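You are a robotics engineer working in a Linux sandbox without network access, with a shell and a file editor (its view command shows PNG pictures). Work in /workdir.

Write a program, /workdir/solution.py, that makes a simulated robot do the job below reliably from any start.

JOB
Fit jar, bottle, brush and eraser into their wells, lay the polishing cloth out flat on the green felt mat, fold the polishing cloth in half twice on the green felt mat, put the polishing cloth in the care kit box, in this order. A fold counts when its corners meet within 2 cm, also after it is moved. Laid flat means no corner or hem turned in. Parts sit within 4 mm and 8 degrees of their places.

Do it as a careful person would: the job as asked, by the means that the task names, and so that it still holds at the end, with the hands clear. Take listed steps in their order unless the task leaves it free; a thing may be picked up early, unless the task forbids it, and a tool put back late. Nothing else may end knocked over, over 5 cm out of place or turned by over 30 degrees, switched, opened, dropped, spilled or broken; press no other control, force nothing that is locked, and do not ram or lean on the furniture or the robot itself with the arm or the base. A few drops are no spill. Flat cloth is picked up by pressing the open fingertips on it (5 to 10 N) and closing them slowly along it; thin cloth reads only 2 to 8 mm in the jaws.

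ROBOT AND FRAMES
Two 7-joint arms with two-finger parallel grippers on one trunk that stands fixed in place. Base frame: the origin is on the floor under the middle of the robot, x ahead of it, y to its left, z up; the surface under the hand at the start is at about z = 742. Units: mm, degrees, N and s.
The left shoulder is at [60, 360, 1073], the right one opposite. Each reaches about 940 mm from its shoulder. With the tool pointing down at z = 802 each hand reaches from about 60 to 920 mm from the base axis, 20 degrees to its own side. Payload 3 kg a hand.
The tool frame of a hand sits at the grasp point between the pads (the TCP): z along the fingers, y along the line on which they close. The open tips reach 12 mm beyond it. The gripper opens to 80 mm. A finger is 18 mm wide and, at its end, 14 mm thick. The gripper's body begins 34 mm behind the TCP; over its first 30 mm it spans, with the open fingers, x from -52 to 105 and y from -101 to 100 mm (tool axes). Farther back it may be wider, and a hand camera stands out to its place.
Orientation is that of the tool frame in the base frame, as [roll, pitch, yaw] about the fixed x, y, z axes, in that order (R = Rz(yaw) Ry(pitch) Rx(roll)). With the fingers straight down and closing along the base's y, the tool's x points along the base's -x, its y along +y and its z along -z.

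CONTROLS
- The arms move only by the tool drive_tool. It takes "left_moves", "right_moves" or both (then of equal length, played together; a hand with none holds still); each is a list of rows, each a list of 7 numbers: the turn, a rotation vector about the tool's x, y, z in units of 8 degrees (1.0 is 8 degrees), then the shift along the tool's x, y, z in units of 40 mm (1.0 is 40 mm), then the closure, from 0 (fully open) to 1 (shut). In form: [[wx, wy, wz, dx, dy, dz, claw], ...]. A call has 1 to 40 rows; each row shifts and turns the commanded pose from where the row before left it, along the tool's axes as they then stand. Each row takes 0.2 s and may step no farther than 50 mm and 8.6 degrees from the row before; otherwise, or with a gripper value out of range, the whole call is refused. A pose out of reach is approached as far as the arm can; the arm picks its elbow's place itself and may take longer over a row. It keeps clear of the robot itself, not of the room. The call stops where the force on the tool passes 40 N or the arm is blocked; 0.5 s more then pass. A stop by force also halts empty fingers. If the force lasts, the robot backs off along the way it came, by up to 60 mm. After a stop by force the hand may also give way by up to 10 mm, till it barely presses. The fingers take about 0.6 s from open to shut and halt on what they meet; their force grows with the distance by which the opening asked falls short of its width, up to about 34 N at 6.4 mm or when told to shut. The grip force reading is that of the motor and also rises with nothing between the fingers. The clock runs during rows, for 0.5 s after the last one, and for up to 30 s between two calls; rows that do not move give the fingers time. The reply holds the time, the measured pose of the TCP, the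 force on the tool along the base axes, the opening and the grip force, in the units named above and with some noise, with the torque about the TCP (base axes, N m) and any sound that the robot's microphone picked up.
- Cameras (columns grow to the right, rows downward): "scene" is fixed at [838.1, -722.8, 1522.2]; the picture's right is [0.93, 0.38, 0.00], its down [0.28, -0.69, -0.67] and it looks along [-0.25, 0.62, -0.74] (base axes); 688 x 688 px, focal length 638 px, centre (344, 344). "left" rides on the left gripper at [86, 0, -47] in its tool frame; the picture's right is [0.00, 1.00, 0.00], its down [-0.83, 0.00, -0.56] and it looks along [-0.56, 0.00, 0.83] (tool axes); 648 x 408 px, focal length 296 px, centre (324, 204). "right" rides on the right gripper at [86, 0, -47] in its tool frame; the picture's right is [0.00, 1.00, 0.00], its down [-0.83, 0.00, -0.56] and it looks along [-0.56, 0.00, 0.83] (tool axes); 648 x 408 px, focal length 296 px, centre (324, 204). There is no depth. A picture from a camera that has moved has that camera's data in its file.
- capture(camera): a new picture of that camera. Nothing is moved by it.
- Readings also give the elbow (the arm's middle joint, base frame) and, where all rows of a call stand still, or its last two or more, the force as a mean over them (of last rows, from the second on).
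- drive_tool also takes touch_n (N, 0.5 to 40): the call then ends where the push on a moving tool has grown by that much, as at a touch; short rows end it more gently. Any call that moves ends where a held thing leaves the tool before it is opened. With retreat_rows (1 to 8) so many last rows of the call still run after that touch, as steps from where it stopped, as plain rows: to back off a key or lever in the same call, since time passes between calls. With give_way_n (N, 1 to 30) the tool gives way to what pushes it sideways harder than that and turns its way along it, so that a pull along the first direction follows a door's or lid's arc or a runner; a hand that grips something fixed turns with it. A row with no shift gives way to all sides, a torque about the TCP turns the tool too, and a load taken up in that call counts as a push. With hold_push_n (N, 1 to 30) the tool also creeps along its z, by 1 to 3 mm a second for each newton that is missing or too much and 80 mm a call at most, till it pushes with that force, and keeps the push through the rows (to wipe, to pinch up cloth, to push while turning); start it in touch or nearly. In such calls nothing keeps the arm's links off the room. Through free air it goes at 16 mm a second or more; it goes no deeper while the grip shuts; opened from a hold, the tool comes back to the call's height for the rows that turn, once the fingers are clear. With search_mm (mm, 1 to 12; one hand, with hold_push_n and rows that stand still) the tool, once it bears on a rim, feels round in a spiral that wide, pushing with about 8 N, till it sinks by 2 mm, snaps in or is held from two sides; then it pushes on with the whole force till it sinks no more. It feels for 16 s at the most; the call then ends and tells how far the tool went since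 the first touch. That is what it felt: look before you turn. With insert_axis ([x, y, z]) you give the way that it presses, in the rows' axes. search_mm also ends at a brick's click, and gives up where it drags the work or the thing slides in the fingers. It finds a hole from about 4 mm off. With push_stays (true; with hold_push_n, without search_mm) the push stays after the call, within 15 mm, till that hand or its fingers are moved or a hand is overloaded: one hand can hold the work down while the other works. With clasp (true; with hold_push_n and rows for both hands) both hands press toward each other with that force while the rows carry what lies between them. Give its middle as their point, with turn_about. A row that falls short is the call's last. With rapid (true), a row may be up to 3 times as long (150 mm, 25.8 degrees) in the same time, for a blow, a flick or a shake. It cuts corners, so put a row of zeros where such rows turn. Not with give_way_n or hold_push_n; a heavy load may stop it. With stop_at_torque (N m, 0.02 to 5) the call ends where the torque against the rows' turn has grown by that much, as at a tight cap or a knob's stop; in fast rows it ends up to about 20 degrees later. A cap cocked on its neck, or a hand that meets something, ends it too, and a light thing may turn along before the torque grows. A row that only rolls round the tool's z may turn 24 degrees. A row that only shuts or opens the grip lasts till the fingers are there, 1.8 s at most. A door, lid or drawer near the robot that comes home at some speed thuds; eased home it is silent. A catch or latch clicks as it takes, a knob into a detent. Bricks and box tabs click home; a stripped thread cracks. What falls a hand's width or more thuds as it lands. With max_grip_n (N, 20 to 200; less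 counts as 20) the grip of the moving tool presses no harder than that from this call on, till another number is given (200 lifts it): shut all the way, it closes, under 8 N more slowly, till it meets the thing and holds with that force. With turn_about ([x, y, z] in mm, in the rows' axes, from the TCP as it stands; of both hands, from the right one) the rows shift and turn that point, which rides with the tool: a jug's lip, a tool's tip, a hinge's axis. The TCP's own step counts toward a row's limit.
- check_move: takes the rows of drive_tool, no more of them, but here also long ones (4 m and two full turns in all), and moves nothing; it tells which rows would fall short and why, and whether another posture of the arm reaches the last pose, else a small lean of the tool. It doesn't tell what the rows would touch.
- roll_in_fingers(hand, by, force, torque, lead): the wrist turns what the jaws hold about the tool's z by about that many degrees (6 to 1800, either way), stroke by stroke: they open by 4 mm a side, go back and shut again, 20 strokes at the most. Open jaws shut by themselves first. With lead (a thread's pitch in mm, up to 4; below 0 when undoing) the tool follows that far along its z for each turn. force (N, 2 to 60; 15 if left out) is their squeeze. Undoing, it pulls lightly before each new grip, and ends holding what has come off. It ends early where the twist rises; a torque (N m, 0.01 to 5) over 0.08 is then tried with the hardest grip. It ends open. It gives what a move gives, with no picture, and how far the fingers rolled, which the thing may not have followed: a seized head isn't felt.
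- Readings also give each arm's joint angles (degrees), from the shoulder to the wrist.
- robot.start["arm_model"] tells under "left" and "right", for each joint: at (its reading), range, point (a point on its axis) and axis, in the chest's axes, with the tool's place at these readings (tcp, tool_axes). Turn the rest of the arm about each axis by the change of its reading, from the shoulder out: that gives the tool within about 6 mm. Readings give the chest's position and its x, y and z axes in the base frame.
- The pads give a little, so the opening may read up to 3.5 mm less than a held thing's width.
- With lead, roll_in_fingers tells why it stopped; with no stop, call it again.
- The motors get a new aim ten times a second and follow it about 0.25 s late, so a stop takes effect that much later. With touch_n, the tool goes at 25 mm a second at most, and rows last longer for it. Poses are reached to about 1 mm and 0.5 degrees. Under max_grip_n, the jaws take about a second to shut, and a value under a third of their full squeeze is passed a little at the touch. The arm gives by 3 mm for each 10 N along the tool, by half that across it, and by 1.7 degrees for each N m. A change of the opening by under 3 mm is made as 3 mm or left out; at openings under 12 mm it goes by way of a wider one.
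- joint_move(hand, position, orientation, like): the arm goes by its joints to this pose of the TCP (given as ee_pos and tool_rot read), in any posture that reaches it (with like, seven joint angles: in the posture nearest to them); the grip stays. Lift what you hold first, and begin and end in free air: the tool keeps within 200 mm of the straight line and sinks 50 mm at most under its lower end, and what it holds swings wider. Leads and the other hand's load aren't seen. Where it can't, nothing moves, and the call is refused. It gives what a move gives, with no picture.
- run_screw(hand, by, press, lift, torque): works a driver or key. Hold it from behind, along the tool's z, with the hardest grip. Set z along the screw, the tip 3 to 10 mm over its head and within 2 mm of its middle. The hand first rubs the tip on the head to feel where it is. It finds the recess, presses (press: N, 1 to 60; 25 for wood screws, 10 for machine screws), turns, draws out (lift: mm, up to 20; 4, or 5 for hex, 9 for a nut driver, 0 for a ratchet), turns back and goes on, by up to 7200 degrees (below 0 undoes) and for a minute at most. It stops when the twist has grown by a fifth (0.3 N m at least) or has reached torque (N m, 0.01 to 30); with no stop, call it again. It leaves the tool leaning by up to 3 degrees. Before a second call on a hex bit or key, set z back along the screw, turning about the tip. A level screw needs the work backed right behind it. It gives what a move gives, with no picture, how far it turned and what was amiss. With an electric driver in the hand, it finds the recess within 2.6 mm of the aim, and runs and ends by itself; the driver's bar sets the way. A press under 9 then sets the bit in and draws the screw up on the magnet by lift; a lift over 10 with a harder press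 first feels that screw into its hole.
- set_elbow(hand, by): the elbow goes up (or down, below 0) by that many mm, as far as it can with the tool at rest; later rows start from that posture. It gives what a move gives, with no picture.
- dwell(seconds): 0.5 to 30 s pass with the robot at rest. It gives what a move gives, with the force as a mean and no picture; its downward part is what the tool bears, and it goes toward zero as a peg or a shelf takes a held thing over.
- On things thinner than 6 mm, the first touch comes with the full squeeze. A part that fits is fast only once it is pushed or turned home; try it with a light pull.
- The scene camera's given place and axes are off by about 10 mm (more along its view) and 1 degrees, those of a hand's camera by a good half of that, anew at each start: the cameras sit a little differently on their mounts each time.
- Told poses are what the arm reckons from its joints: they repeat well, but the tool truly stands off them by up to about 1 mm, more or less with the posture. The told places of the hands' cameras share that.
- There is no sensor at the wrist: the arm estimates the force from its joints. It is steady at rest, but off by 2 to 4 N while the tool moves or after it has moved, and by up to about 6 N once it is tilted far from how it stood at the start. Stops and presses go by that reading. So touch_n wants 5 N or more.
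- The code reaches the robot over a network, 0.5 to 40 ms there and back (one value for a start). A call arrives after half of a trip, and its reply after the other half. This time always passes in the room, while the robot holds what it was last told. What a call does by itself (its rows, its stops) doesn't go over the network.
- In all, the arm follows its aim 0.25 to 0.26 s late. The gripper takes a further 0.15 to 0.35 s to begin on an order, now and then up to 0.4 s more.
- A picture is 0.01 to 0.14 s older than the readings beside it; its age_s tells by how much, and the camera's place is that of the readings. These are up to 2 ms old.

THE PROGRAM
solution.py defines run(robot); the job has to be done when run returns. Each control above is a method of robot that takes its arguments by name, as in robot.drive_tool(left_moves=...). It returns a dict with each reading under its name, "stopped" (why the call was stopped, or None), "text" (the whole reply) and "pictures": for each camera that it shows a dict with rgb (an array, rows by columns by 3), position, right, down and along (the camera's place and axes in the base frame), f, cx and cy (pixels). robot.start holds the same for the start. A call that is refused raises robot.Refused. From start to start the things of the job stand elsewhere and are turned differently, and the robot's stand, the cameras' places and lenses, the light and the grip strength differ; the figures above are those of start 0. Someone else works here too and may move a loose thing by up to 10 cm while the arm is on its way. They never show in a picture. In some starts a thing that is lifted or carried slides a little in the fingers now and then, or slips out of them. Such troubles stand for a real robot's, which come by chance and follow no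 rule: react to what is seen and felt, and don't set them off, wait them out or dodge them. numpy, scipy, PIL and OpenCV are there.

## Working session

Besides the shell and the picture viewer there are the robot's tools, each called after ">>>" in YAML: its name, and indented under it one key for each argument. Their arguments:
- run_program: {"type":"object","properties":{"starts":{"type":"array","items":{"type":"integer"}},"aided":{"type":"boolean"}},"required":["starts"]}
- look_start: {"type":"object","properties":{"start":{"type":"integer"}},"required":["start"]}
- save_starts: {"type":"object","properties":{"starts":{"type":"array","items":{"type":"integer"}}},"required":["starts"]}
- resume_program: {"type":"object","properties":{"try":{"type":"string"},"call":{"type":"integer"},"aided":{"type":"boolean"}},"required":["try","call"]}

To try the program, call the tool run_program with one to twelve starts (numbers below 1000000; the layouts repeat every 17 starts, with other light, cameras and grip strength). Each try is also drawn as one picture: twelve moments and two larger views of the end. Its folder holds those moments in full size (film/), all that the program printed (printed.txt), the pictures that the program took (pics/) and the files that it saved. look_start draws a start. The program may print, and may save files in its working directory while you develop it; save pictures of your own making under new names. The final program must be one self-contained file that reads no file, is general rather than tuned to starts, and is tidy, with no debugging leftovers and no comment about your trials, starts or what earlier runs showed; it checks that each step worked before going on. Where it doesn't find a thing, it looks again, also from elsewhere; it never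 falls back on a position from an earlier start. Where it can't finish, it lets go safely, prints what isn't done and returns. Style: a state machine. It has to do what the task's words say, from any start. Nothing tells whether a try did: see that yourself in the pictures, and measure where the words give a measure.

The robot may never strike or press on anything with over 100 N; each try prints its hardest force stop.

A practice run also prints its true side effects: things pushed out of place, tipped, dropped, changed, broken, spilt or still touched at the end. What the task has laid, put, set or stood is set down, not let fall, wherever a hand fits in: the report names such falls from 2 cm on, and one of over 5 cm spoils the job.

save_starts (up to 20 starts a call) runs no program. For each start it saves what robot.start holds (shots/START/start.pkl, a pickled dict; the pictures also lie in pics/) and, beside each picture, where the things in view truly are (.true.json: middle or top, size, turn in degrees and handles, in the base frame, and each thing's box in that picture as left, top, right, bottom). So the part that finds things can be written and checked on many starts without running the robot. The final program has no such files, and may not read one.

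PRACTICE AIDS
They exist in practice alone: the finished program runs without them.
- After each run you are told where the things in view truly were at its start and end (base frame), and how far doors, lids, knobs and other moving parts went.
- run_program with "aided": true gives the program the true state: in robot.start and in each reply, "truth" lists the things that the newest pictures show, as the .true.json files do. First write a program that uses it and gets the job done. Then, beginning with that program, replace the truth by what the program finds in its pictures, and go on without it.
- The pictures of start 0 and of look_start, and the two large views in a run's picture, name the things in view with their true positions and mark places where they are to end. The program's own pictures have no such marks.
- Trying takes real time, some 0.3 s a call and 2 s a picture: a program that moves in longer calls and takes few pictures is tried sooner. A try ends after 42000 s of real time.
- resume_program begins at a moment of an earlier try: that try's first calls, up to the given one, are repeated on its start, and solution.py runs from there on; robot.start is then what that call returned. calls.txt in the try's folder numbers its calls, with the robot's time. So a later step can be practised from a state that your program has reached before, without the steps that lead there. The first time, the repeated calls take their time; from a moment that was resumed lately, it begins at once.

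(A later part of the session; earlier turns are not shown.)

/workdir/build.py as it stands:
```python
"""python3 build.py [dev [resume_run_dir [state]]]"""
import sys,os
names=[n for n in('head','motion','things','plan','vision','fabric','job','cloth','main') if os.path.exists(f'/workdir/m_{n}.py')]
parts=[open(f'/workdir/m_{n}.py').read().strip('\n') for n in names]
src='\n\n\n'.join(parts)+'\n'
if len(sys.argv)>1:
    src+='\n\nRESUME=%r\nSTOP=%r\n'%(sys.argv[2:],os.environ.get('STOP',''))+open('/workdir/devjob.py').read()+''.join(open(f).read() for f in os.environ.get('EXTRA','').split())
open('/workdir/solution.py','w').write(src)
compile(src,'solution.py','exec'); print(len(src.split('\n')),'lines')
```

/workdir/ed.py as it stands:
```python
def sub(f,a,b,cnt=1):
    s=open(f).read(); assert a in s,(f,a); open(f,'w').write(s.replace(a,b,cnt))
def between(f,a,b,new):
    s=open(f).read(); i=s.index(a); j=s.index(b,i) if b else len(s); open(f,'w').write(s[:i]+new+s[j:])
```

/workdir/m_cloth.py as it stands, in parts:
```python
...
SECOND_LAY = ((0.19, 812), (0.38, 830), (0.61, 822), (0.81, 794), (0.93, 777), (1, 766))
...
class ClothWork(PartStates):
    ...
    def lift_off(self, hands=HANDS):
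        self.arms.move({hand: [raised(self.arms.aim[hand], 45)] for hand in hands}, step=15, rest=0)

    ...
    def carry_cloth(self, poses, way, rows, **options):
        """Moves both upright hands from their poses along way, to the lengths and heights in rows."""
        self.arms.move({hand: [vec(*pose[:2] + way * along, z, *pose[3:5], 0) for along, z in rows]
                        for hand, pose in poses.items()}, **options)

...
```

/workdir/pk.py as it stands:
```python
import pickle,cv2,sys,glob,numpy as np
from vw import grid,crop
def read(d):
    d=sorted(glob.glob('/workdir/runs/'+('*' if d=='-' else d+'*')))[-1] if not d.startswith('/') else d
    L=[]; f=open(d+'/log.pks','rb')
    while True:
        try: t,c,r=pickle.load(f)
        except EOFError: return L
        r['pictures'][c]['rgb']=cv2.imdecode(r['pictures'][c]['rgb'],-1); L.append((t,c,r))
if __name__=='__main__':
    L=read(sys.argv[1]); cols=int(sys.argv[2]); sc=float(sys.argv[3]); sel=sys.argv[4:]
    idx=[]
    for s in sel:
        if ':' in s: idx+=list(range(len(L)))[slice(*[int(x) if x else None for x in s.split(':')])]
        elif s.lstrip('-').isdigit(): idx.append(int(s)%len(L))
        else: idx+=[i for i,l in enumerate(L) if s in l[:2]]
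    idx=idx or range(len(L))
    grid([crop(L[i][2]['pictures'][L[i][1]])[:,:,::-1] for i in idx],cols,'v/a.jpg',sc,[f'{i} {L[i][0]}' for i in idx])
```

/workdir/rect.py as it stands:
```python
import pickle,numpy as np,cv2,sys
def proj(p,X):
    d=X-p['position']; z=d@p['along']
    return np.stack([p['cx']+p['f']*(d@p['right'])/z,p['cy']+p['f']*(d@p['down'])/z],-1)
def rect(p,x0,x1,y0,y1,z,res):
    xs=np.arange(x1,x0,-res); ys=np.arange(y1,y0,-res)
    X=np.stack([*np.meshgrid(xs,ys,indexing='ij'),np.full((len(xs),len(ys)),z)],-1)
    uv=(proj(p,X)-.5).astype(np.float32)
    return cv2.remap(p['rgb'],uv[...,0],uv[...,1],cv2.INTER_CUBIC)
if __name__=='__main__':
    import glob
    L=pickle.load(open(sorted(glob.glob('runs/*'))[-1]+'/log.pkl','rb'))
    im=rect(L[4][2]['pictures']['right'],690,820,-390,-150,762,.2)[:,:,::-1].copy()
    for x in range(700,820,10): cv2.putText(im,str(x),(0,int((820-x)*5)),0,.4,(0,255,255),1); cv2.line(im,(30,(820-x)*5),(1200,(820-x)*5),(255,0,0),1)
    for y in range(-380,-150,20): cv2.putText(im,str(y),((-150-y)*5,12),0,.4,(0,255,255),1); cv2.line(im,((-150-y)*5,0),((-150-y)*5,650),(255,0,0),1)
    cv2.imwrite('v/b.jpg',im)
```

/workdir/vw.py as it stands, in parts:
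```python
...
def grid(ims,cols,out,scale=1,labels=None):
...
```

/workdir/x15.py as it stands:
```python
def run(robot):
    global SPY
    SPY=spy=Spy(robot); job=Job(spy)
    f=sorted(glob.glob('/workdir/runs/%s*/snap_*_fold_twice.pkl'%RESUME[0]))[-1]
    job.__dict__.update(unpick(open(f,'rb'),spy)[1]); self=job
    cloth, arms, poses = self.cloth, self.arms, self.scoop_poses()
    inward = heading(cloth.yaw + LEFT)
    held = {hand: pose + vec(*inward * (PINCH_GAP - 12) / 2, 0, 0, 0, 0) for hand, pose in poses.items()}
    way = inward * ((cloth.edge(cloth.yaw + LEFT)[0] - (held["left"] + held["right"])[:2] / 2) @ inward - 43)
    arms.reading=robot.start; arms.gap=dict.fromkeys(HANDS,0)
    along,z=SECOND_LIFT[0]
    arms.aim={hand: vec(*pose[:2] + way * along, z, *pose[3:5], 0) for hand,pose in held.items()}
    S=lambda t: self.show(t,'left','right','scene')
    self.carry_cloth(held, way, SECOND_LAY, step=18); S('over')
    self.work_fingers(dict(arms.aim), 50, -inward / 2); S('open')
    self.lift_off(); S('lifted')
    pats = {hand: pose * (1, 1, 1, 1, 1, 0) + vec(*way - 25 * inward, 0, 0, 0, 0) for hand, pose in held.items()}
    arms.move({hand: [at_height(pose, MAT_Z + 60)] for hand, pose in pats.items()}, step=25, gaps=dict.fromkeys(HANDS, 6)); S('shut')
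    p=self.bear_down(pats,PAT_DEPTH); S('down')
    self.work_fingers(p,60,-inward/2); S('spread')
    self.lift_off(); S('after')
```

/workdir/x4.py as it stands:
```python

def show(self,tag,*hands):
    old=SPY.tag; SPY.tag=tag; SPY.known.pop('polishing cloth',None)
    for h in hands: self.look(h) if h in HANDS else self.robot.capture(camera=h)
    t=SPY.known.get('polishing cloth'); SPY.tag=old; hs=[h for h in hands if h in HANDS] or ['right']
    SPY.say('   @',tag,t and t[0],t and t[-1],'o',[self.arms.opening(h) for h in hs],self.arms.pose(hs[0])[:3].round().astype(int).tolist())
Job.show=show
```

View /workdir/v/a.jpg

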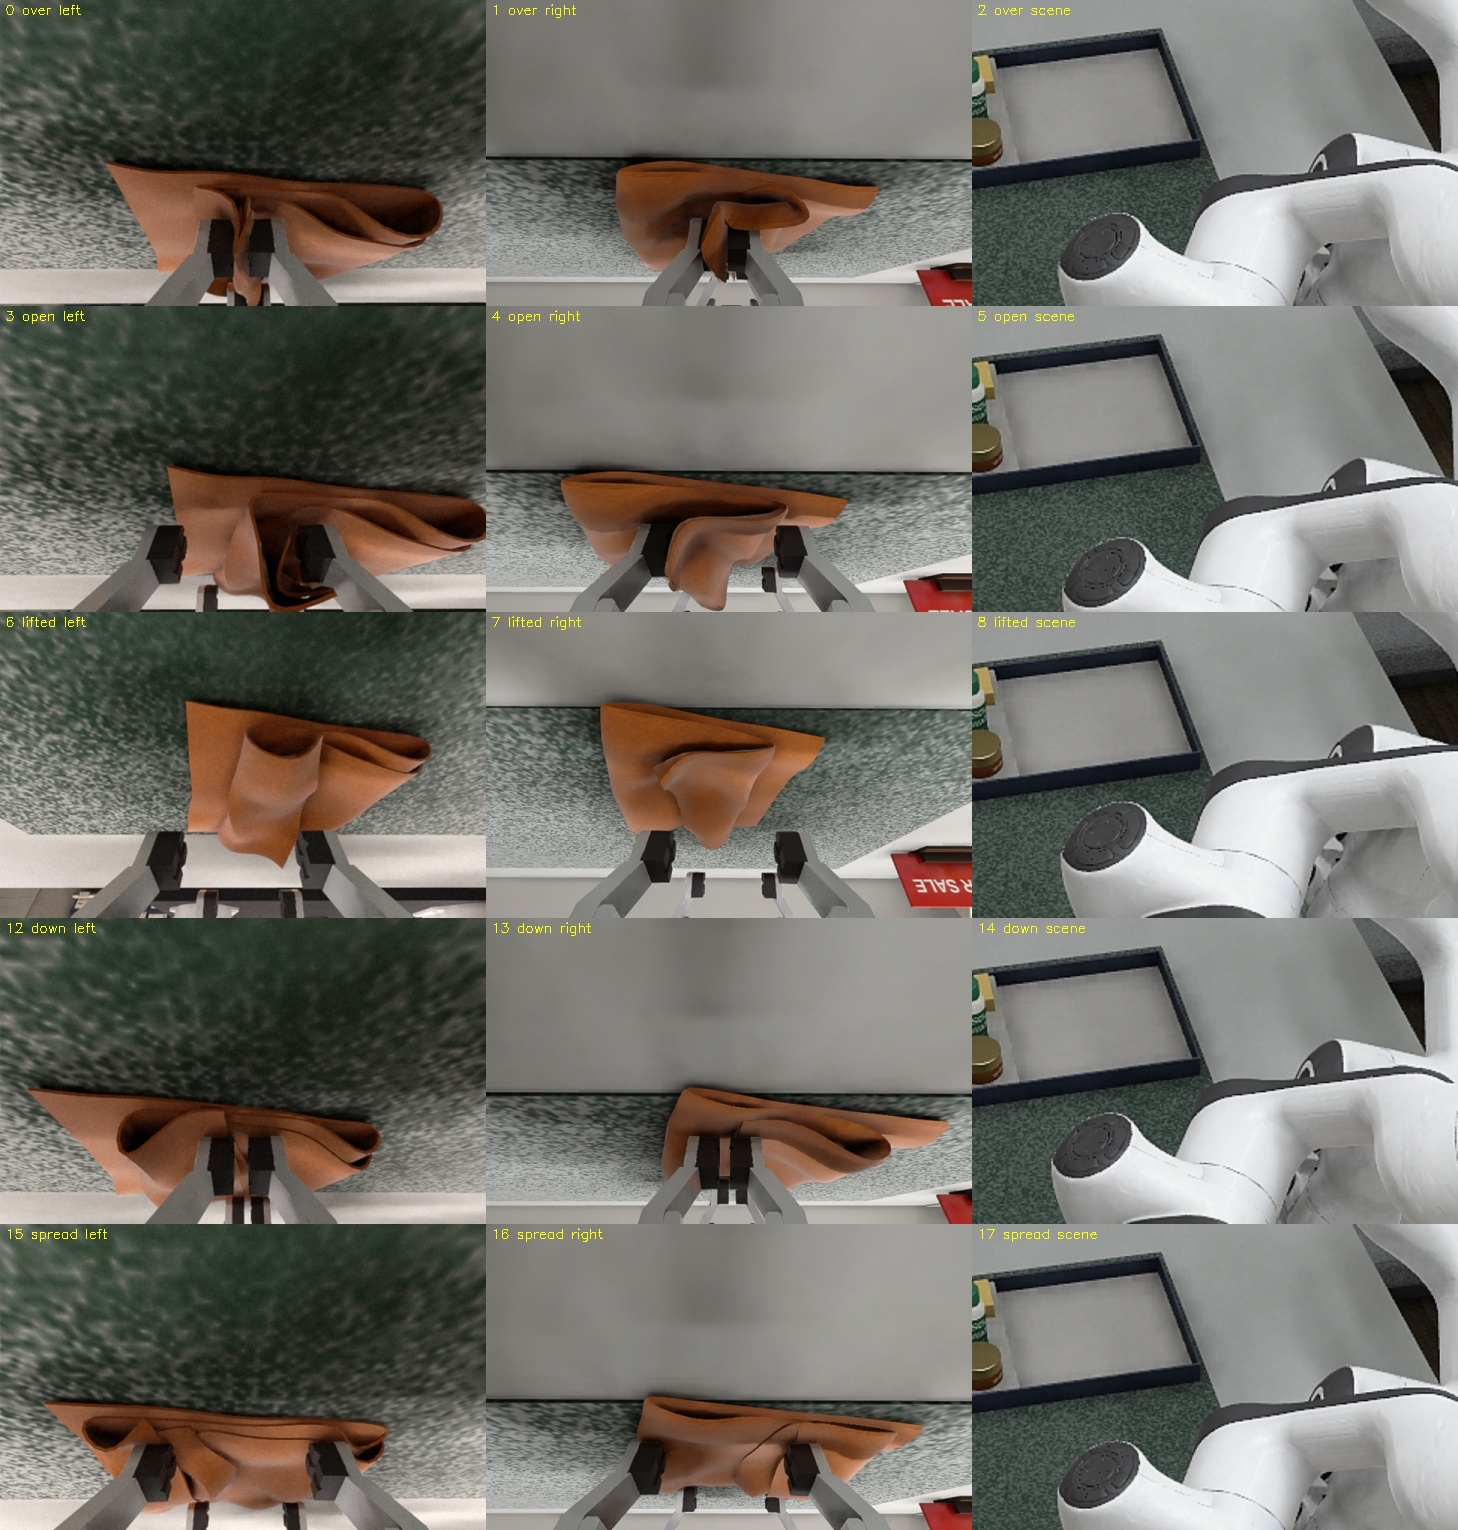

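```bash
cd /workdir && python3 fs.py 101 strip,Dlift,take_,check | head -70; python3 fs.py 100 strip,Dlift,take_,check | head -70; for d in runs/10[015]_*; do awk -v d=$d '/== fold_twice/{f=1} /== place_/{f=0} f&&/ n=1[5-9] /&&/\| r/{l=$0} END{print substr(d,length(d)-2), l}' $d/trace.txt | sed -E 's/#.* n=[0-9]+ +//; s/\[-?1[78][0-9.]+, [^]]*\]//g' | cut -c1-140; done
```

```text
245  jog 60 square 1
   over    c0 667,258 | -2,-43,9 2,-44,14 7,5,2 M50 
   risen   c0 667,258 | -4,-15,23 4,-3,16 7,6,2 M31 
   after   c0 671,271 | -1,-2,11 6,1,5 7,5,3 M13 
246  jog 72 square 0
   over    c0 698,282 | 5,-45,8 7,-44,14 4,7,1 M52 
   risen   c0 697,282 | 2,-6,19 8,0,9 5,8,2 M22 
   after   c0 699,294 | 3,-1,11 7,0,6 5,7,3 M11 
247  jog 66 square 0
   over    c0 681,235 | -27,-31,9 -9,-33,9 4,11,2 M52 
   risen   c0 681,236 | -29,5,22 -3,12,15 4,11,1 M39 
   after   c0 678,265 | -22,4,19 -3,14,7 1,11,2 M29 
248  jog 60 square 0
   over    c0 648,277 | 6,-40,9 9,-41,14 7,7,3 M49 
   risen   c0 648,277 | 6,-5,21 10,4,4 6,7,3 M21 
   after   c0 649,289 | 6,1,11 10,4,5 6,6,3 M11 
249  jog 72 square 1
   over    c0 657,254 | 5,-40,8 9,-40,13 8,7,3 M48 
   risen   c0 657,255 | 2,-3,20 9,3,15 8,8,2 M21 
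   after   c0 659,274 | 4,2,12 9,7,5 7,8,2 M12 
250  jog 66 square 1
   over    c0 649,280 | 5,-43,8 7,-44,13 4,8,3 M53 
   risen   c0 649,280 | 5,-5,20 8,3,5 4,8,3 M21 
   after   c0 649,294 | 7,-2,12 8,3,5 5,8,3 M13 
251  jog 60 square 1
   over    c0 701,275 | -4,-41,8 4,-41,13 3,8,1 M50 
   risen   c0 701,276 | -11,-9,23 1,8,4 2,8,2 M29 
   after   c0 700,291 | -8,4,9 0,8,4 2,8,3 M12 
252  jog 72 square 0
   over    c0 673,242 | -6,-48,9 -4,-48,14 8,3,3 M53 
   risen   c0 673,242 | -2,-9,13 2,-3,5 8,3,2 M19 
   after   c0 676,255 | -1,-5,13 2,-4,4 7,3,3 M15 
253  jog 66 square 0
   over    c0 666,257 | -9,-44,10 -1,-48,23 9,4,2 M56 
   risen   c0 670,257 | -21,-10,21 -6,4,4 9,4,3 M37 
   after   c0 670,268 | -10,0,12 -3,6,3 10,5,2 M22 
254  jog 60 square 0
   over    c0 672,257 | -4,-47,8 -1,-49,21 8,7,2 M59 
   risen   c0 672,257 | -7,-10,25 -1,1,20 8,7,1 M33 
   after   c0 674,270 | -3,-1,14 1,6,5 8,8,2 M18 
255  jog 72 square 1
   over    c0 666,255 | -5,-39,8 1,-40,13 3,6,1 M47 
   risen   c0 666,257 | -7,-7,22 2,6,4 2,6,3 M24 
   after   c0 666,269 | -2,1,13 3,6,4 3,6,3 M12 
256  jog 66 square 1
   over    c0 662,255 | 2,-43,9 6,-43,14 6,5,3 M49 
   risen   c0 662,255 | -3,-10,23 6,5,4 6,7,2 M28 
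   after   c0 664,268 | -1,0,9 6,5,4 6,6,3 M11 
233  path c
      ! fold_twice n=8 {'max_grip_n': 200} stopped in row 3 (right hand): the force on the tool passed its limit at 52 N (the rea
   mid     c0 666,249 | -2,-216,43 -1,-217,48 5,4,3  
   over    c0 665,266 | 4,-52,10 5,-52,13 4,5,3 M57 
   risen   c0 664,268 | 4,-14,17 10,-6,5 5,5,3 M23 
   after   c0 665,279 | 7,-11,13 10,-6,5 5,5,3 M18 
234  path a
   mid     c0 700,267 | -3,-220,59 6,-221,62 4,6,2  
   over    c0 701,261 | -3,-32,11 6,-33,13 3,1,7 M35 
   risen   c0 699,264 | -15,-25,26 2,-9,24 4,3,4 M40 
   after   c0 698,268 | -12,-51,10 -8,21,5 4,4,2 M72 
235  path b
      ! fold_twice n=8 {'max_grip_n': 200} stopped in row 4 (right hand): the force on the tool passed its limit at 53 N (the rea
      ! fold_twice n=4 {'max_grip_n': 200} stopped in row 2 (right hand): the force on the tool passed its limit at 48 N (the rea
   mid     c0 663,240 | -3,-212,54 5,-215,56 2,7,1  
   over    c0 660,246 | 3,-37,10 11,-40,12 2,7,1 M49 
   risen   c0 659,248 | -1,-4,20 13,8,4 2,8,3 M24 
   after   c0 657,260 | 1,1,13 13,8,4 1,8,3 M16 
236  path c
      ! fold_twice n=8 {'max_grip_n': 200} stopped in row 7 (right hand): the force on the tool passed its limit at 51 N (the rea
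   mid     c0 660,248 | 2,-215,43 2,-215,49 6,7,2  
   over    c0 653,273 | 10,-59,9 9,-59,14 4,8,1 M68 
   risen   c0 653,273 | 6,-19,14 6,-11,7 4,8,1 M30 
   after   c0 655,285 | 6,-18,13 6,-12,6 6,7,2 M27 
237  path a
      ! fold_twice n=8 {'max_grip_n': 200} stopped in row 5 (right hand): the force on the tool passed its limit at 42 N (the rea
      ! fold_twice n=8 {'max_grip_n': 200} stopped in row 4 (right hand): the force on the tool passed its limit at 53 N (the rea
      ! fold_twice n=4 {'max_grip_n': 200} stopped in row 3 (right hand): the force on the tool passed its limit at 52 N (the rea
      ! fold_twice n=8 {'max_grip_n': 200} stopped in row 7 (right hand): the force on the tool passed its limit at 61 N (the rea
      ! fold_twice n=8 {'max_grip_n': 200} stopped in row 6 (right hand): the force on the tool passed its limit at 54 N (the rea
   mid     c0 644,225 | -27,-202,57 14,-201,61 2,3,2  
   over    c0 638,230 | -27,-49,9 14,-42,11 3,0,3 M57 
   risen   c0 638,231 | -28,-43,18 6,4,27 3,2,2 M58 
   after   c0 633,245 | 4,0,16 8,15,4 4,2,3 M19 
238  path b
      ! fold_twice n=8 {'max_grip_n': 200} stopped in row 8 (right hand): the force on the tool passed its limit at 52 N (the rea
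      ! fold_twice n=8 {'max_grip_n': 200} stopped in row 7 (right hand): the force on the tool passed its limit at 51 N (the rea
   mid     c0 659,248 | -21,-203,66 2,-204,54 4,3,2  
   over    c0 661,252 | -20,-37,23 2,-38,10 6,1,5 M49 
   risen   c0 664,252 | -19,-4,9 4,22,1 6,2,2 M35 
   after   c0 659,264 | -22,-12,6 -1,22,2 6,2,3 M40 
239  path c
   mid     c0 665,240 | -11,-211,44 -10,-212,48 8,4,3  
   over    c0 692,239 | -33,-41,10 -31,-41,12 8,1,3 M59 
   risen   c0 693,239 | -38,-5,18 -27,5,8 8,1,2 M49 
   after   c0 690,254 | -30,-1,14 -24,5,13 8,2,2 M39 
240  path a
   mid     c0 665,253 | 4,-220,58 7,-220,63 7,5,2  
   over    c0 665,253 | 7,-39,9 10,-39,13 6,6,3 M46 
   risen   c0 665,253 | 6,3,16 10,12,12 6,6,3 M19 
   after   c0 664,268 | 9,4,11 10,11,4 6,6,3 M15 
241  path b
   mid     c0 664,250 | 2,-216,53 4,-217,59 5,6,2  
   over    c0 665,253 | -1,-39,9 1,-39,15 6,6,3 M46 
   risen   c0 665,253 | -9,2,20 -2,5,20 6,7,2 M23 
   after   c0 663,268 | -5,7,12 0,10,4 6,7,2 M14 
242  path c
      ! fold_twice n=8 {'max_grip_n': 200} stopped in row 4 (right hand): the force on the tool passed its limit at 54 N (the rea
   mid     c0 647,261 | 3,-215,44 8,-215,50 5,6,2  
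   over    c0 648,273 | 4,-47,10 9,-47,15 5,6,2 M54 
   risen   c0 650,273 | -4,-1,13 8,2,5 5,6,3 M15 
   after   c0 647,285 | -1,0,12 10,2,5 5,7,3 M13 
243  path a
   mid     c0 662,250 | -1,-218,58 3,-218,63 6,7,2  
   over    c0 662,250 | 1,-36,9 5,-36,13 6,6,2 M43 
   risen   c0 662,250 | -3,8,14 8,12,11 7,7,2 M17 
   after   c0 662,263 | 3,9,14 7,13,4 6,8,2 M16 
244  path b
   mid     c0 674,254 | -16,-220,52 -8,-220,58 7,3,2  
   over    c0 678,258 | -9,-44,10 -1,-44,15 7,3,3 M50 
233 
234 | l [697.2, 230.2, 766.2]  F[-0.5, -0.9, 2.3] o5.6 g17 | r [582.5, 226.8, 766.7]  F[0.2, 1.1, 2.9] o2.2 g18
235 
236 
237 
238 
239 
240 | l [663.8, 217.8, 765.9]  F[-0.2, -0.6, 0.7] o8.0 g4 | r [547.7, 215.8, 765.7]  F[0.2, -0.5, 2.3] o7.3 g5
241 
242 
243 | l [656.3, 216.7, 765.4]  F[-1.4, -0.4, 1.5] o5.8 g18 | r [542.2, 216.3, 767.8]  F[-0.6, 1.2, 2.5] o3.5 g22
244 
245 | l [653.8, 216.5, 766.0]  F[2.3, -2.2, 2.8] o5.3 g20 | r [544.3, 214.6, 765.6]  F[1.6, 0.0, 1.1] o3.6 g20
246 | l [686.8, 239.3, 766.2]  F[-0.4, -2.0, 0.7] o5.4 g22 | r [577.0, 236.7, 768.8]  F[2.2, -0.5, 5.3] o9.0 g18
247 | l [657.6, 204.2, 765.5]  F[-0.4, 0.2, 1.4] o6.0 g19 | r [549.0, 207.8, 765.6]  F[0.3, -0.3, 2.0] o4.0 g19
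248 | l [636.6, 239.2, 766.0]  F[-0.1, -0.7, 1.8] o6.1 g21 | r [528.0, 236.6, 767.0]  F[-1.8, 0.6, -0.2] o13.7 g19
249 | l [646.6, 216.1, 765.7]  F[-0.5, -1.3, 2.7] o6.2 g17 | r [539.7, 212.7, 764.5]  F[0.6, -0.5, 3.8] o3.8 g17
250 | l [636.6, 239.2, 765.3]  F[0.0, 1.9, -0.5] o6.1 g20 | r [527.7, 234.2, 766.8]  F[-0.4, -0.7, 0.0] o12.8 g19
251 | l [685.3, 236.2, 765.8]  F[-0.5, -2.0, 2.7] o5.6 g21 | r [578.8, 233.7, 767.8]  F[2.1, 0.4, 1.3] o3.6 g20
252 | l [654.4, 197.2, 766.0]  F[0.6, 0.0, 1.6] o6.3 g20 | r [546.8, 207.2, 767.2]  F[0.0, 0.2, 5.4] o5.7 g23
253 | l [649.5, 215.1, 766.9]  F[-3.0, -1.8, 3.1] o9.5 g22 | r [540.6, 212.6, 768.5]  F[-0.6, -3.5, 5.1] o4.8 g22
254 | l [655.4, 216.3, 765.8]  F[-3.6, -3.4, 3.0] o9.9 g18 | r [548.0, 213.9, 765.5]  F[3.4, -1.5, 3.3] o1.9 g19
255 | l [649.1, 218.0, 765.6]  F[1.2, -0.9, 2.2] o6.1 g17 | r [539.6, 217.4, 766.4]  F[1.5, 1.0, 3.0] o4.2 g17
256 | l [647.8, 215.6, 766.3]  F[-0.4, -0.9, 1.8] o6.1 g24 | r [538.7, 215.0, 765.8]  F[0.4, -1.6, 0.9] o3.6 g22
263 | l [683.6, 239.9, 766.1]  F[-0.2, 0.4, 1.6] o6.0 g21 | r [577.6, 234.1, 771.0]  F[0.6, -6.7, 9.5] o2.7 g19
265 | l [654.8, 206.4, 768.7]  F[-1.3, -3.6, 7.8] o3.7 g25 | r [547.0, 218.6, 769.2]  F[-0.2, -2.6, 7.2] o4.1 g25
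268 | l [684.7, 238.9, 765.8]  F[-1.3, -0.6, 1.3] o5.7 g20 | r [576.4, 234.7, 765.9]  F[1.6, -0.2, 0.1] o3.4 g18
271 | l [658.2, 211.7, 766.3]  F[-2.8, -0.6, 2.8] o5.3 g22 | r [549.5, 213.0, 765.5]  F[0.3, -1.5, 1.4] o3.5 g18 stops so far: 1, the hardes
272 | l [649.5, 215.3, 766.5]  F[-0.8, -0.7, 1.4] o5.8 g22 | r [538.3, 219.3, 767.1]  F[2.0, -1.6, 3.6] o4.2 g21
280 | l [685.3, 239.7, 766.8]  F[-1.4, -2.1, 0.6] o6.1 g22 | r [574.8, 234.2, 765.0]  F[1.6, 0.9, 2.1] o3.5 g21
282 | l [649.2, 215.6, 766.4]  F[-0.6, 0.2, 3.5] o5.1 g21 | r [541.7, 213.2, 770.7]  F[-0.2, -3.3, 8.3] o5.1 g18
285 | l [680.7, 238.5, 766.1]  F[0.1, -0.4, 0.3] o5.8 g22 | r [574.6, 233.3, 768.5]  F[2.8, -0.1, -1.4] o3.7 g21
288 | l [652.8, 206.6, 766.3]  F[0.6, -1.2, 0.5] o5.4 g19 | r [547.2, 219.0, 767.5]  F[-2.9, -2.0, -1.5] o5.1 g19
289 | l [648.3, 216.9, 766.0]  F[0.5, -1.5, 2.4] o5.4 g20 | r [538.8, 214.6, 764.4]  F[1.8, -0.8, 3.1] o3.5 g19
297 | l [685.4, 239.6, 765.5]  F[-3.6, -0.8, 2.7] o6.2 g18 | r [576.4, 236.5, 768.3]  F[1.1, 0.4, 2.5] o4.1 g22
314 | l [686.6, 240.2, 766.5]  F[-0.4, -1.2, 2.9] o6.5 g22 | r [579.6, 234.2, 766.7]  F[2.3, -1.4, 0.9] o3.6 g21
```

```bash
cd /workdir && python3 - <<'E'
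from ed import *
sub('x15.py',"self.carry_cloth(held, way, SECOND_LAY, step=18); S('over')","""S('lift')
    self.carry_cloth(held, way, SECOND_LAY[:3], step=18); S('mid')
    self.carry_cloth(held, way, SECOND_LAY[3:4], step=18); S('late')
    self.carry_cloth(held, way, SECOND_LAY[4:], step=18); S('over')""")
sub('x15.py',"self.lift_off(); S('lifted')","self.carry_cloth(dict(arms.aim),inward,((15,772),(35,786),(45,812)),step=12,rest=0); S('lifted')")
E
EXTRA="x4.py x15.py" python3 build.py dev 105_start263 x
```

```text
1961 lines
```

>>> resume_program:
  try: "105_start263"
  call: 184
  aided: true

```text
start 263: the program ran to its end; ended at 269 s after 40 calls; force stops 0; side effects: none; picture: runs/107_start263/film.png
truly, at the start (base frame, mm): shoe cream jar middle [708.0, 9.0, 763.0], turned -91.0 degrees; sole wash bottle middle [650.0, 121.0, 788.0], turned -131.0 degrees; polish brush middle [580.0, 39.0, 760.0], turned 120.0 degrees; suede eraser middle [791.0, -45.0, 758.0], turned 76.0 degrees; polishing cloth middle [785.0, 337.0, 753.0], its own corners [[663.0, 399.0, 744.0], [617.0, 274.0, 743.0], [902.0, 307.0, 743.0], [945.0, 412.0, 750.0]], 39% lying open; green felt mat top [760.0, 35.0, 742.0], turned 90.0 degrees; care kit box top [666.0, -270.0, 746.0], turned -90.0 degrees; care kit box middle [705.0, -270.0, 755.0], turned -90.0 degrees; number one cube middle [630.0, 590.0, 754.0], turned -96.0 degrees; harbour style block middle [692.0, 595.0, 754.0], turned -87.0 degrees
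truly, at the end (base frame, mm): shoe cream jar middle [807.0, -204.0, 771.0], turned -90.0 degrees; sole wash bottle middle [808.0, -261.0, 796.0], turned -131.0 degrees; polish brush middle [823.0, -328.0, 768.0], turned 90.0 degrees; suede eraser middle [785.0, -328.0, 766.0], turned 90.0 degrees; polishing cloth middle [631.0, 241.0, 749.0], its own corners [[710.0, 275.0, 743.0], [711.0, 294.0, 751.0], [711.0, 304.0, 743.0], [717.0, 278.0, 744.0]], 26% lying open; green felt mat top [760.0, 35.0, 742.0], turned 90.0 degrees; care kit box top [666.0, -270.0, 746.0], turned -90.0 degrees; number one cube middle [630.0, 590.0, 754.0], turned -96.0 degrees; harbour style block middle [692.0, 595.0, 754.0], turned -87.0 degrees; sale header middle [830.0, 610.0, 781.0], turned -90.0 degrees; header rack middle [830.0, 610.0, 750.0], turned -90.0 degrees
```

```bash
cd /workdir; grep "   @" runs/107_start263/trace.txt | cut -c1-230; python3 - <<'E'
import sys,cv2
from pk import read
from vw import grid
L=read('107'); ims=[];lab=[]
for tag in 'lift,mid,late,over,lifted,after'.split(','):
    for i,(t,c,r) in enumerate(L):
        if t==tag and c!='scene': ims.append(r['pictures'][c]['rgb'][:,:,::-1]); lab.append(f'{i} {t} {c}')
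grid(ims,4,'v/a.jpg',0.7,lab)
E
```

```text
   @ lift [[704, 276, 743], [700, 23, 774], [704, 22, 782], [710, 282, 744]] 807.0 o [6.0, 2.7] [684, 24, 791]
   @ mid [[706, 274, 743], [699, 150, 805], [704, 150, 813], [712, 279, 744]] 837.0 o [6.0, 2.7] [684, 152, 822]
   @ late [[706, 274, 743], [699, 196, 776], [704, 195, 784], [712, 278, 744]] 808.0 o [6.0, 2.7] [684, 197, 793]
   @ over [[707, 274, 743], [701, 237, 755], [705, 238, 762], [714, 276, 746]] 785.0 o [6.3, 2.7] [686, 240, 771]
   @ open [[710, 272, 743], [694, 237, 760], [698, 237, 765], [717, 275, 745]] 786.0 o [50.4, 50.1] [684, 261, 766]
   @ lifted [[710, 272, 743], [705, 299, 749], [709, 304, 743], [717, 276, 744]] 774.0 o [50.4, 50.1] [684, 307, 812]
   @ shut [[710, 272, 743], [705, 299, 749], [709, 304, 743], [717, 276, 744]] 774.0 o [6.6, 6.0] [683, 214, 802]
   @ down [[711, 271, 743], [710, 290, 751], [710, 302, 743], [718, 274, 744]] 770.0 o [6.6, 5.7] [684, 214, 761]
   @ spread [[710, 275, 743], [711, 295, 746], [711, 306, 743], [717, 278, 745]] 767.0 o [60.0, 60.0] [685, 241, 761]
   @ after [[710, 275, 743], [711, 294, 751], [711, 304, 743], [717, 278, 744]] 771.0 o [60.0, 60.0] [684, 241, 804]
```

View /workdir/v/a.jpg

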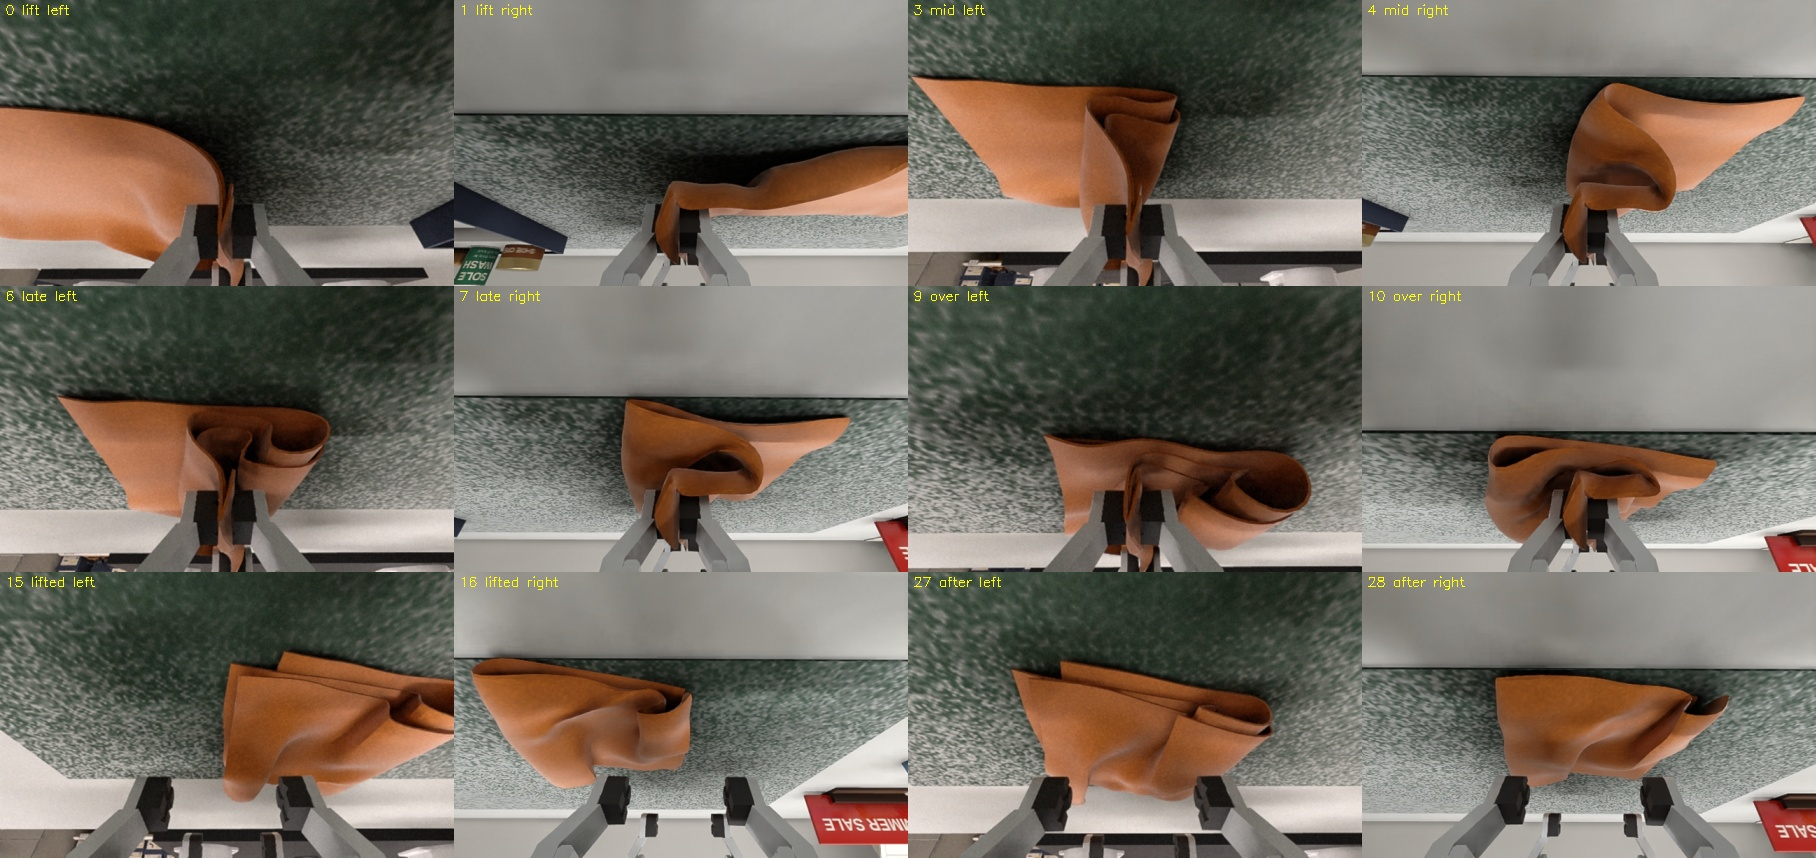

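```bash
cd /workdir; ls; wc -l m_*.py; cat build.py
```

```text
__pycache__
at.py
build.py
cp1.py
dev.py
dev_drop.py
devjob.py
dry.py
e1.py
e2.py
e3.py
e4.py
ed.py
f1.py
f1s.py
fs.py
g2.py
geo.py
hs.py
lib0.py
lp.py
ls
m_cloth.py
m_fabric.py
m_head.py
m_job.py
m_main.py
m_motion.py
m_plan.py
m_things.py
m_vision.py
mont.py
mp.py
ms.py
mz.py
off.py
old_cloth1.txt
old_cloth2.txt
old_cloth3.txt
old_cloth4.txt
old_cloth5.txt
old_cloth6.txt
old_cloth7.txt
old_cloth8.txt
old_cloth9.txt
old_job9.txt
ov.py
pics
pk.py
pk2.py
pl1.py
pt.py
pv.py
rect.py
rt.py
runs
s1.py
s2.py
sc.py
shots
sil.py
sk.py
sk2.py
sk3.py
sm.py
sm1.py
sn.py
so.py
solution.py
sp.py
sq.py
st.py
start0
sv.py
t1.py
t10.py
t11.py
t12.py
t13.py
t14.py
t15.py
t16.py
t17.py
t18.py
t2.py
t3.py
t4.py
t5.py
t6.py
t7.py
t8.py
t9.py
t_plan.py
tf.py
tl.py
tl2.py
tp.py
tv.py
tv2.py
tv3.py
tv4.py
tx.py
v
v2.sh
vw.py
wb.py
x1.py
x10.py
x11.py
x12.py
x13.py
x14.py
x15.py
x2.py
x3.py
x4.py
x5.py
x6.py
x7.py
x8.py
x9.py
zm.py
zs.py
zz.py
  445 m_cloth.py
   98 m_fabric.py
   14 m_head.py
  385 m_job.py
   33 m_main.py
  182 m_motion.py
  181 m_plan.py
   86 m_things.py
  415 m_vision.py
 1839 total
"""python3 build.py [dev [resume_run_dir [state]]]"""
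import sys,os
names=[n for n in('head','motion','things','plan','vision','fabric','job','cloth','main') if os.path.exists(f'/workdir/m_{n}.py')]
parts=[open(f'/workdir/m_{n}.py').read().strip('\n') for n in names]
src='\n\n\n'.join(parts)+'\n'
if len(sys.argv)>1:
    src+='\n\nRESUME=%r\nSTOP=%r\n'%(sys.argv[2:],os.environ.get('STOP',''))+open('/workdir/devjob.py').read()+''.join(open(f).read() for f in os.environ.get('EXTRA','').split())
open('/workdir/solution.py','w').write(src)
compile(src,'solution.py','exec'); print(len(src.split('\n')),'lines')
```

```bash
cd /workdir; cat m_head.py m_motion.py
```

```text
import math
from collections import Counter
from contextlib import suppress
from copy import copy
from dataclasses import dataclass
from functools import cache, cached_property
from itertools import product

import cv2
import numpy as np
from scipy import ndimage
from scipy.optimize import least_squares
from scipy.spatial.transform import Rotation

# ---------------------------------------------------------------------------
# Poses and motion
#
# A pose is [x, y, z, yaw, pitch, roll]. All zero angles: fingers down, closing
# along the base's y, camera on the robot's side. Pitch swings the fingertips
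# away from the camera, roll swings them to the left.
# ---------------------------------------------------------------------------

HANDS = ("left", "right")
FINGERS_DOWN = np.diag([-1.0, 1.0, -1.0])
FULL_OPENING = 80.0
TIP_LENGTH = 12.0
TRAVEL_Z = 890.0
UP = np.array([0.0, 0.0, 1.0])


def vec(*values):
    return np.array(values, float)


PARK = {"left": vec(430, 420, 1000, 0, 0, 0), "right": vec(430, -440, 1000, 0, 0, 0)}


def unit(v):
    return v / (np.linalg.norm(v, axis=-1, keepdims=True) + 1e-9)


def heading(degrees):
    return vec(math.cos(math.radians(degrees)), math.sin(math.radians(degrees)))


def bearing(v):
    return math.degrees(math.atan2(v[1], v[0]))


def wrap(degrees, period=360.0):
    return (degrees + period / 2) % period - period / 2


def turned(yaw, pitch=0.0, roll=0.0):
    return Rotation.from_euler("ZYX", [yaw, -pitch, roll], degrees=True).as_matrix()


def tool_axes(pose):
    return turned(*pose[3:]) @ FINGERS_DOWN


def pose_from(position, axes, near_yaw):
    yaw, pitch, roll = Rotation.from_matrix(axes @ FINGERS_DOWN).as_euler("ZYX", degrees=True)
    return vec(*position, near_yaw + wrap(yaw - near_yaw), -pitch, roll)


def raised(pose, by):
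    return pose + vec(0, 0, by, 0, 0, 0)


def at_height(pose, z):
    return raised(pose, z - pose[2])


class Arms:
    """Drives both arms through base-frame poses and keeps their last readings."""

    def __init__(self, robot):
        self.robot = robot
        self.reading = robot.start
        self.aim = {hand: np.zeros(6) for hand in HANDS}
        self.aim = {hand: self.pose(hand) for hand in HANDS}
        self.gap = {hand: self.opening(hand) for hand in HANDS}

    def pose(self, hand):
        axes = Rotation.from_euler("xyz", self.reading[hand + "_tool_rot"], degrees=True).as_matrix()
        return pose_from(self.reading[hand + "_ee_pos"], axes, self.aim[hand][3])

    def opening(self, hand):
        return self.reading[hand + "_opening"]

    def force(self, hand):
        return np.array(self.reading[hand + "_force"], float)

    def rows(self, start, poses, gaps):
        rows = []
        for pose, gap in zip(poses, gaps):
            axes = tool_axes(start)
            turn = Rotation.from_matrix(axes.T @ tool_axes(pose)).as_rotvec(degrees=True) / 8
            shift = axes.T @ (pose[:3] - start[:3]) / 40
            rows.append([*turn.tolist(), *shift.tolist(), float(np.clip(1 - gap / FULL_OPENING, 0, 1))])
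            start = pose
        return rows

    def play(self, paths, gaps=None, **options):
        """Runs one pose a row for each hand in paths. Returns why it stopped, or None."""
        count = len(next(iter(paths.values())))
        gaps = {hand: np.broadcast_to((gaps or {}).get(hand, self.gap[hand]), count) for hand in paths}
        for first in range(0, count, 40):
            part = slice(first, first + 40)
            moves = {hand + "_moves": self.rows(self.aim[hand], paths[hand][part], gaps[hand][part])
                     for hand in paths}
            self.reading = self.robot.drive_tool(**moves, **options)
            stopped = self.reading["stopped"] or ("out of reach" in self.reading["text"] and "out of reach")
            for hand in paths:
                self.aim[hand] = np.array(paths[hand][part][-1], float)
                self.gap[hand] = float(gaps[hand][part][-1])
                if stopped or "hold_push_n" in options:
                    self.aim[hand] = self.pose(hand)
                    self.aim[hand][2] -= 0.3 * max(0.0, self.force(hand)[2])
            if stopped:
                return stopped
        return None

    def move(self, routes, step=45.0, turn=8.0, rest=1, gaps=None, **options):
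        """Moves hands along straight legs, in step with each other; routes holds each hand's waypoints."""
        routes = {hand: np.vstack([self.aim[hand], route]) for hand, route in routes.items()}
        paths = {hand: [] for hand in routes}
        for leg in range(len(next(iter(routes.values()))) - 1):
            changes = [route[leg + 1] - route[leg] for route in routes.values()]
            count = max(max(np.linalg.norm(c[:3]) / step, math.hypot(abs(c[3]) + abs(c[5]), c[4]) / turn) for c in changes)
            count = math.ceil(count - 1e-6)
            for hand, route in routes.items():
                paths[hand] += list(np.linspace(route[leg], route[leg + 1], count + 1)[1:])
        for hand, path in paths.items():
            path += [routes[hand][-1]] * (rest if path else max(rest, 1))
        return self.play(paths, gaps, **options)

    def go(self, hand, *waypoints, gap=None, **options):
        return self.move({hand: waypoints}, gaps=None if gap is None else {hand: gap}, **options)

    def travel(self, targets, gaps=None, height=TRAVEL_Z):
        """Brings empty hands to their targets: up, across and down."""
        self.move({hand: [at_height(self.aim[hand], max(self.aim[hand][2], height))] for hand in targets}, step=35)
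        for hand in targets:
            self.aim[hand] = self.pose(hand)
        above = {hand: [at_height(pose, max(pose[2], height))] for hand, pose in targets.items()}
        if self.move(above, gaps=gaps) and self.move(above, gaps=gaps):
            for hand, (pose,) in above.items():
                if np.linalg.norm(self.pose(hand) - pose) > 25:
                    self.unwind(hand)
            self.move(above, gaps=gaps)
        if any(pose[2] < height for pose in targets.values()):
            self.move({hand: [pose] for hand, pose in targets.items()}, step=35)

    def unwind(self, hand):
        """Takes an arm that has run into its joints' ends back to the posture it began in."""
        self.go(hand, at_height(self.aim[hand], PARK[hand][2]))
        with suppress(self.robot.Refused):
            self.reading = self.robot.joint_move(hand=hand, position=PARK[hand][:3].tolist(), orientation=[180, 0, 180],
                                                 like=self.robot.start[hand + "_joint angles"])
            self.aim[hand] = PARK[hand].copy()

    def set_gap(self, gaps, rows=1, **options):
        """Opens or shuts fingers evenly over so many rows, with the tools at rest."""
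        ramps = {hand: np.linspace(min(self.opening(hand), FULL_OPENING), gap, rows + 1)[1:]
                 for hand, gap in gaps.items()}
        return self.play({hand: [self.aim[hand]] * rows for hand in gaps}, ramps, **options)

    def home_in(self, hand, pose, point=(0, 0, 0), tolerance=0.4, tries=5):
        """Corrects the aim until a point (tool frame) of the measured pose is over its place at pose."""
        wanted = pose[:3] + tool_axes(pose) @ point
        for _ in range(tries):
            now = self.pose(hand)
            miss = vec(*(wanted - now[:3] - tool_axes(now) @ point), *(pose[3:] - now[3:]))
            if np.linalg.norm(miss[:2]) < tolerance and abs(miss[3]) < 0.4:
                break
            self.go(hand, self.aim[hand] + miss * vec(0.8, 0.8, 0.5, 0.8, 0.3, 0.3), rest=1)
        return np.linalg.norm(miss[:2])


SHOULDERS = {"left": vec(60, 360, 1073), "right": vec(60, -360, 1073)}
WRIST_REACH = 706.0
YAW_RANGE = {"left": (-195.0, 105.0), "right": (-105.0, 195.0)}


def reach_margin(hand, pose):
    """How far (mm) the wrist is from full stretch; negative too where the last joint runs out."""
    along = tool_axes(pose)[:, 2]
    outward = pose[:3] - 207 * along - SHOULDERS[hand]
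    wrist = outward - 88 * unit(outward - along * (outward @ along))
    low, high = YAW_RANGE[hand]
    twist = pose[3] - bearing(outward)
    return min(WRIST_REACH - np.linalg.norm(wrist), 2 * (twist - low), 2 * (high - twist))
```

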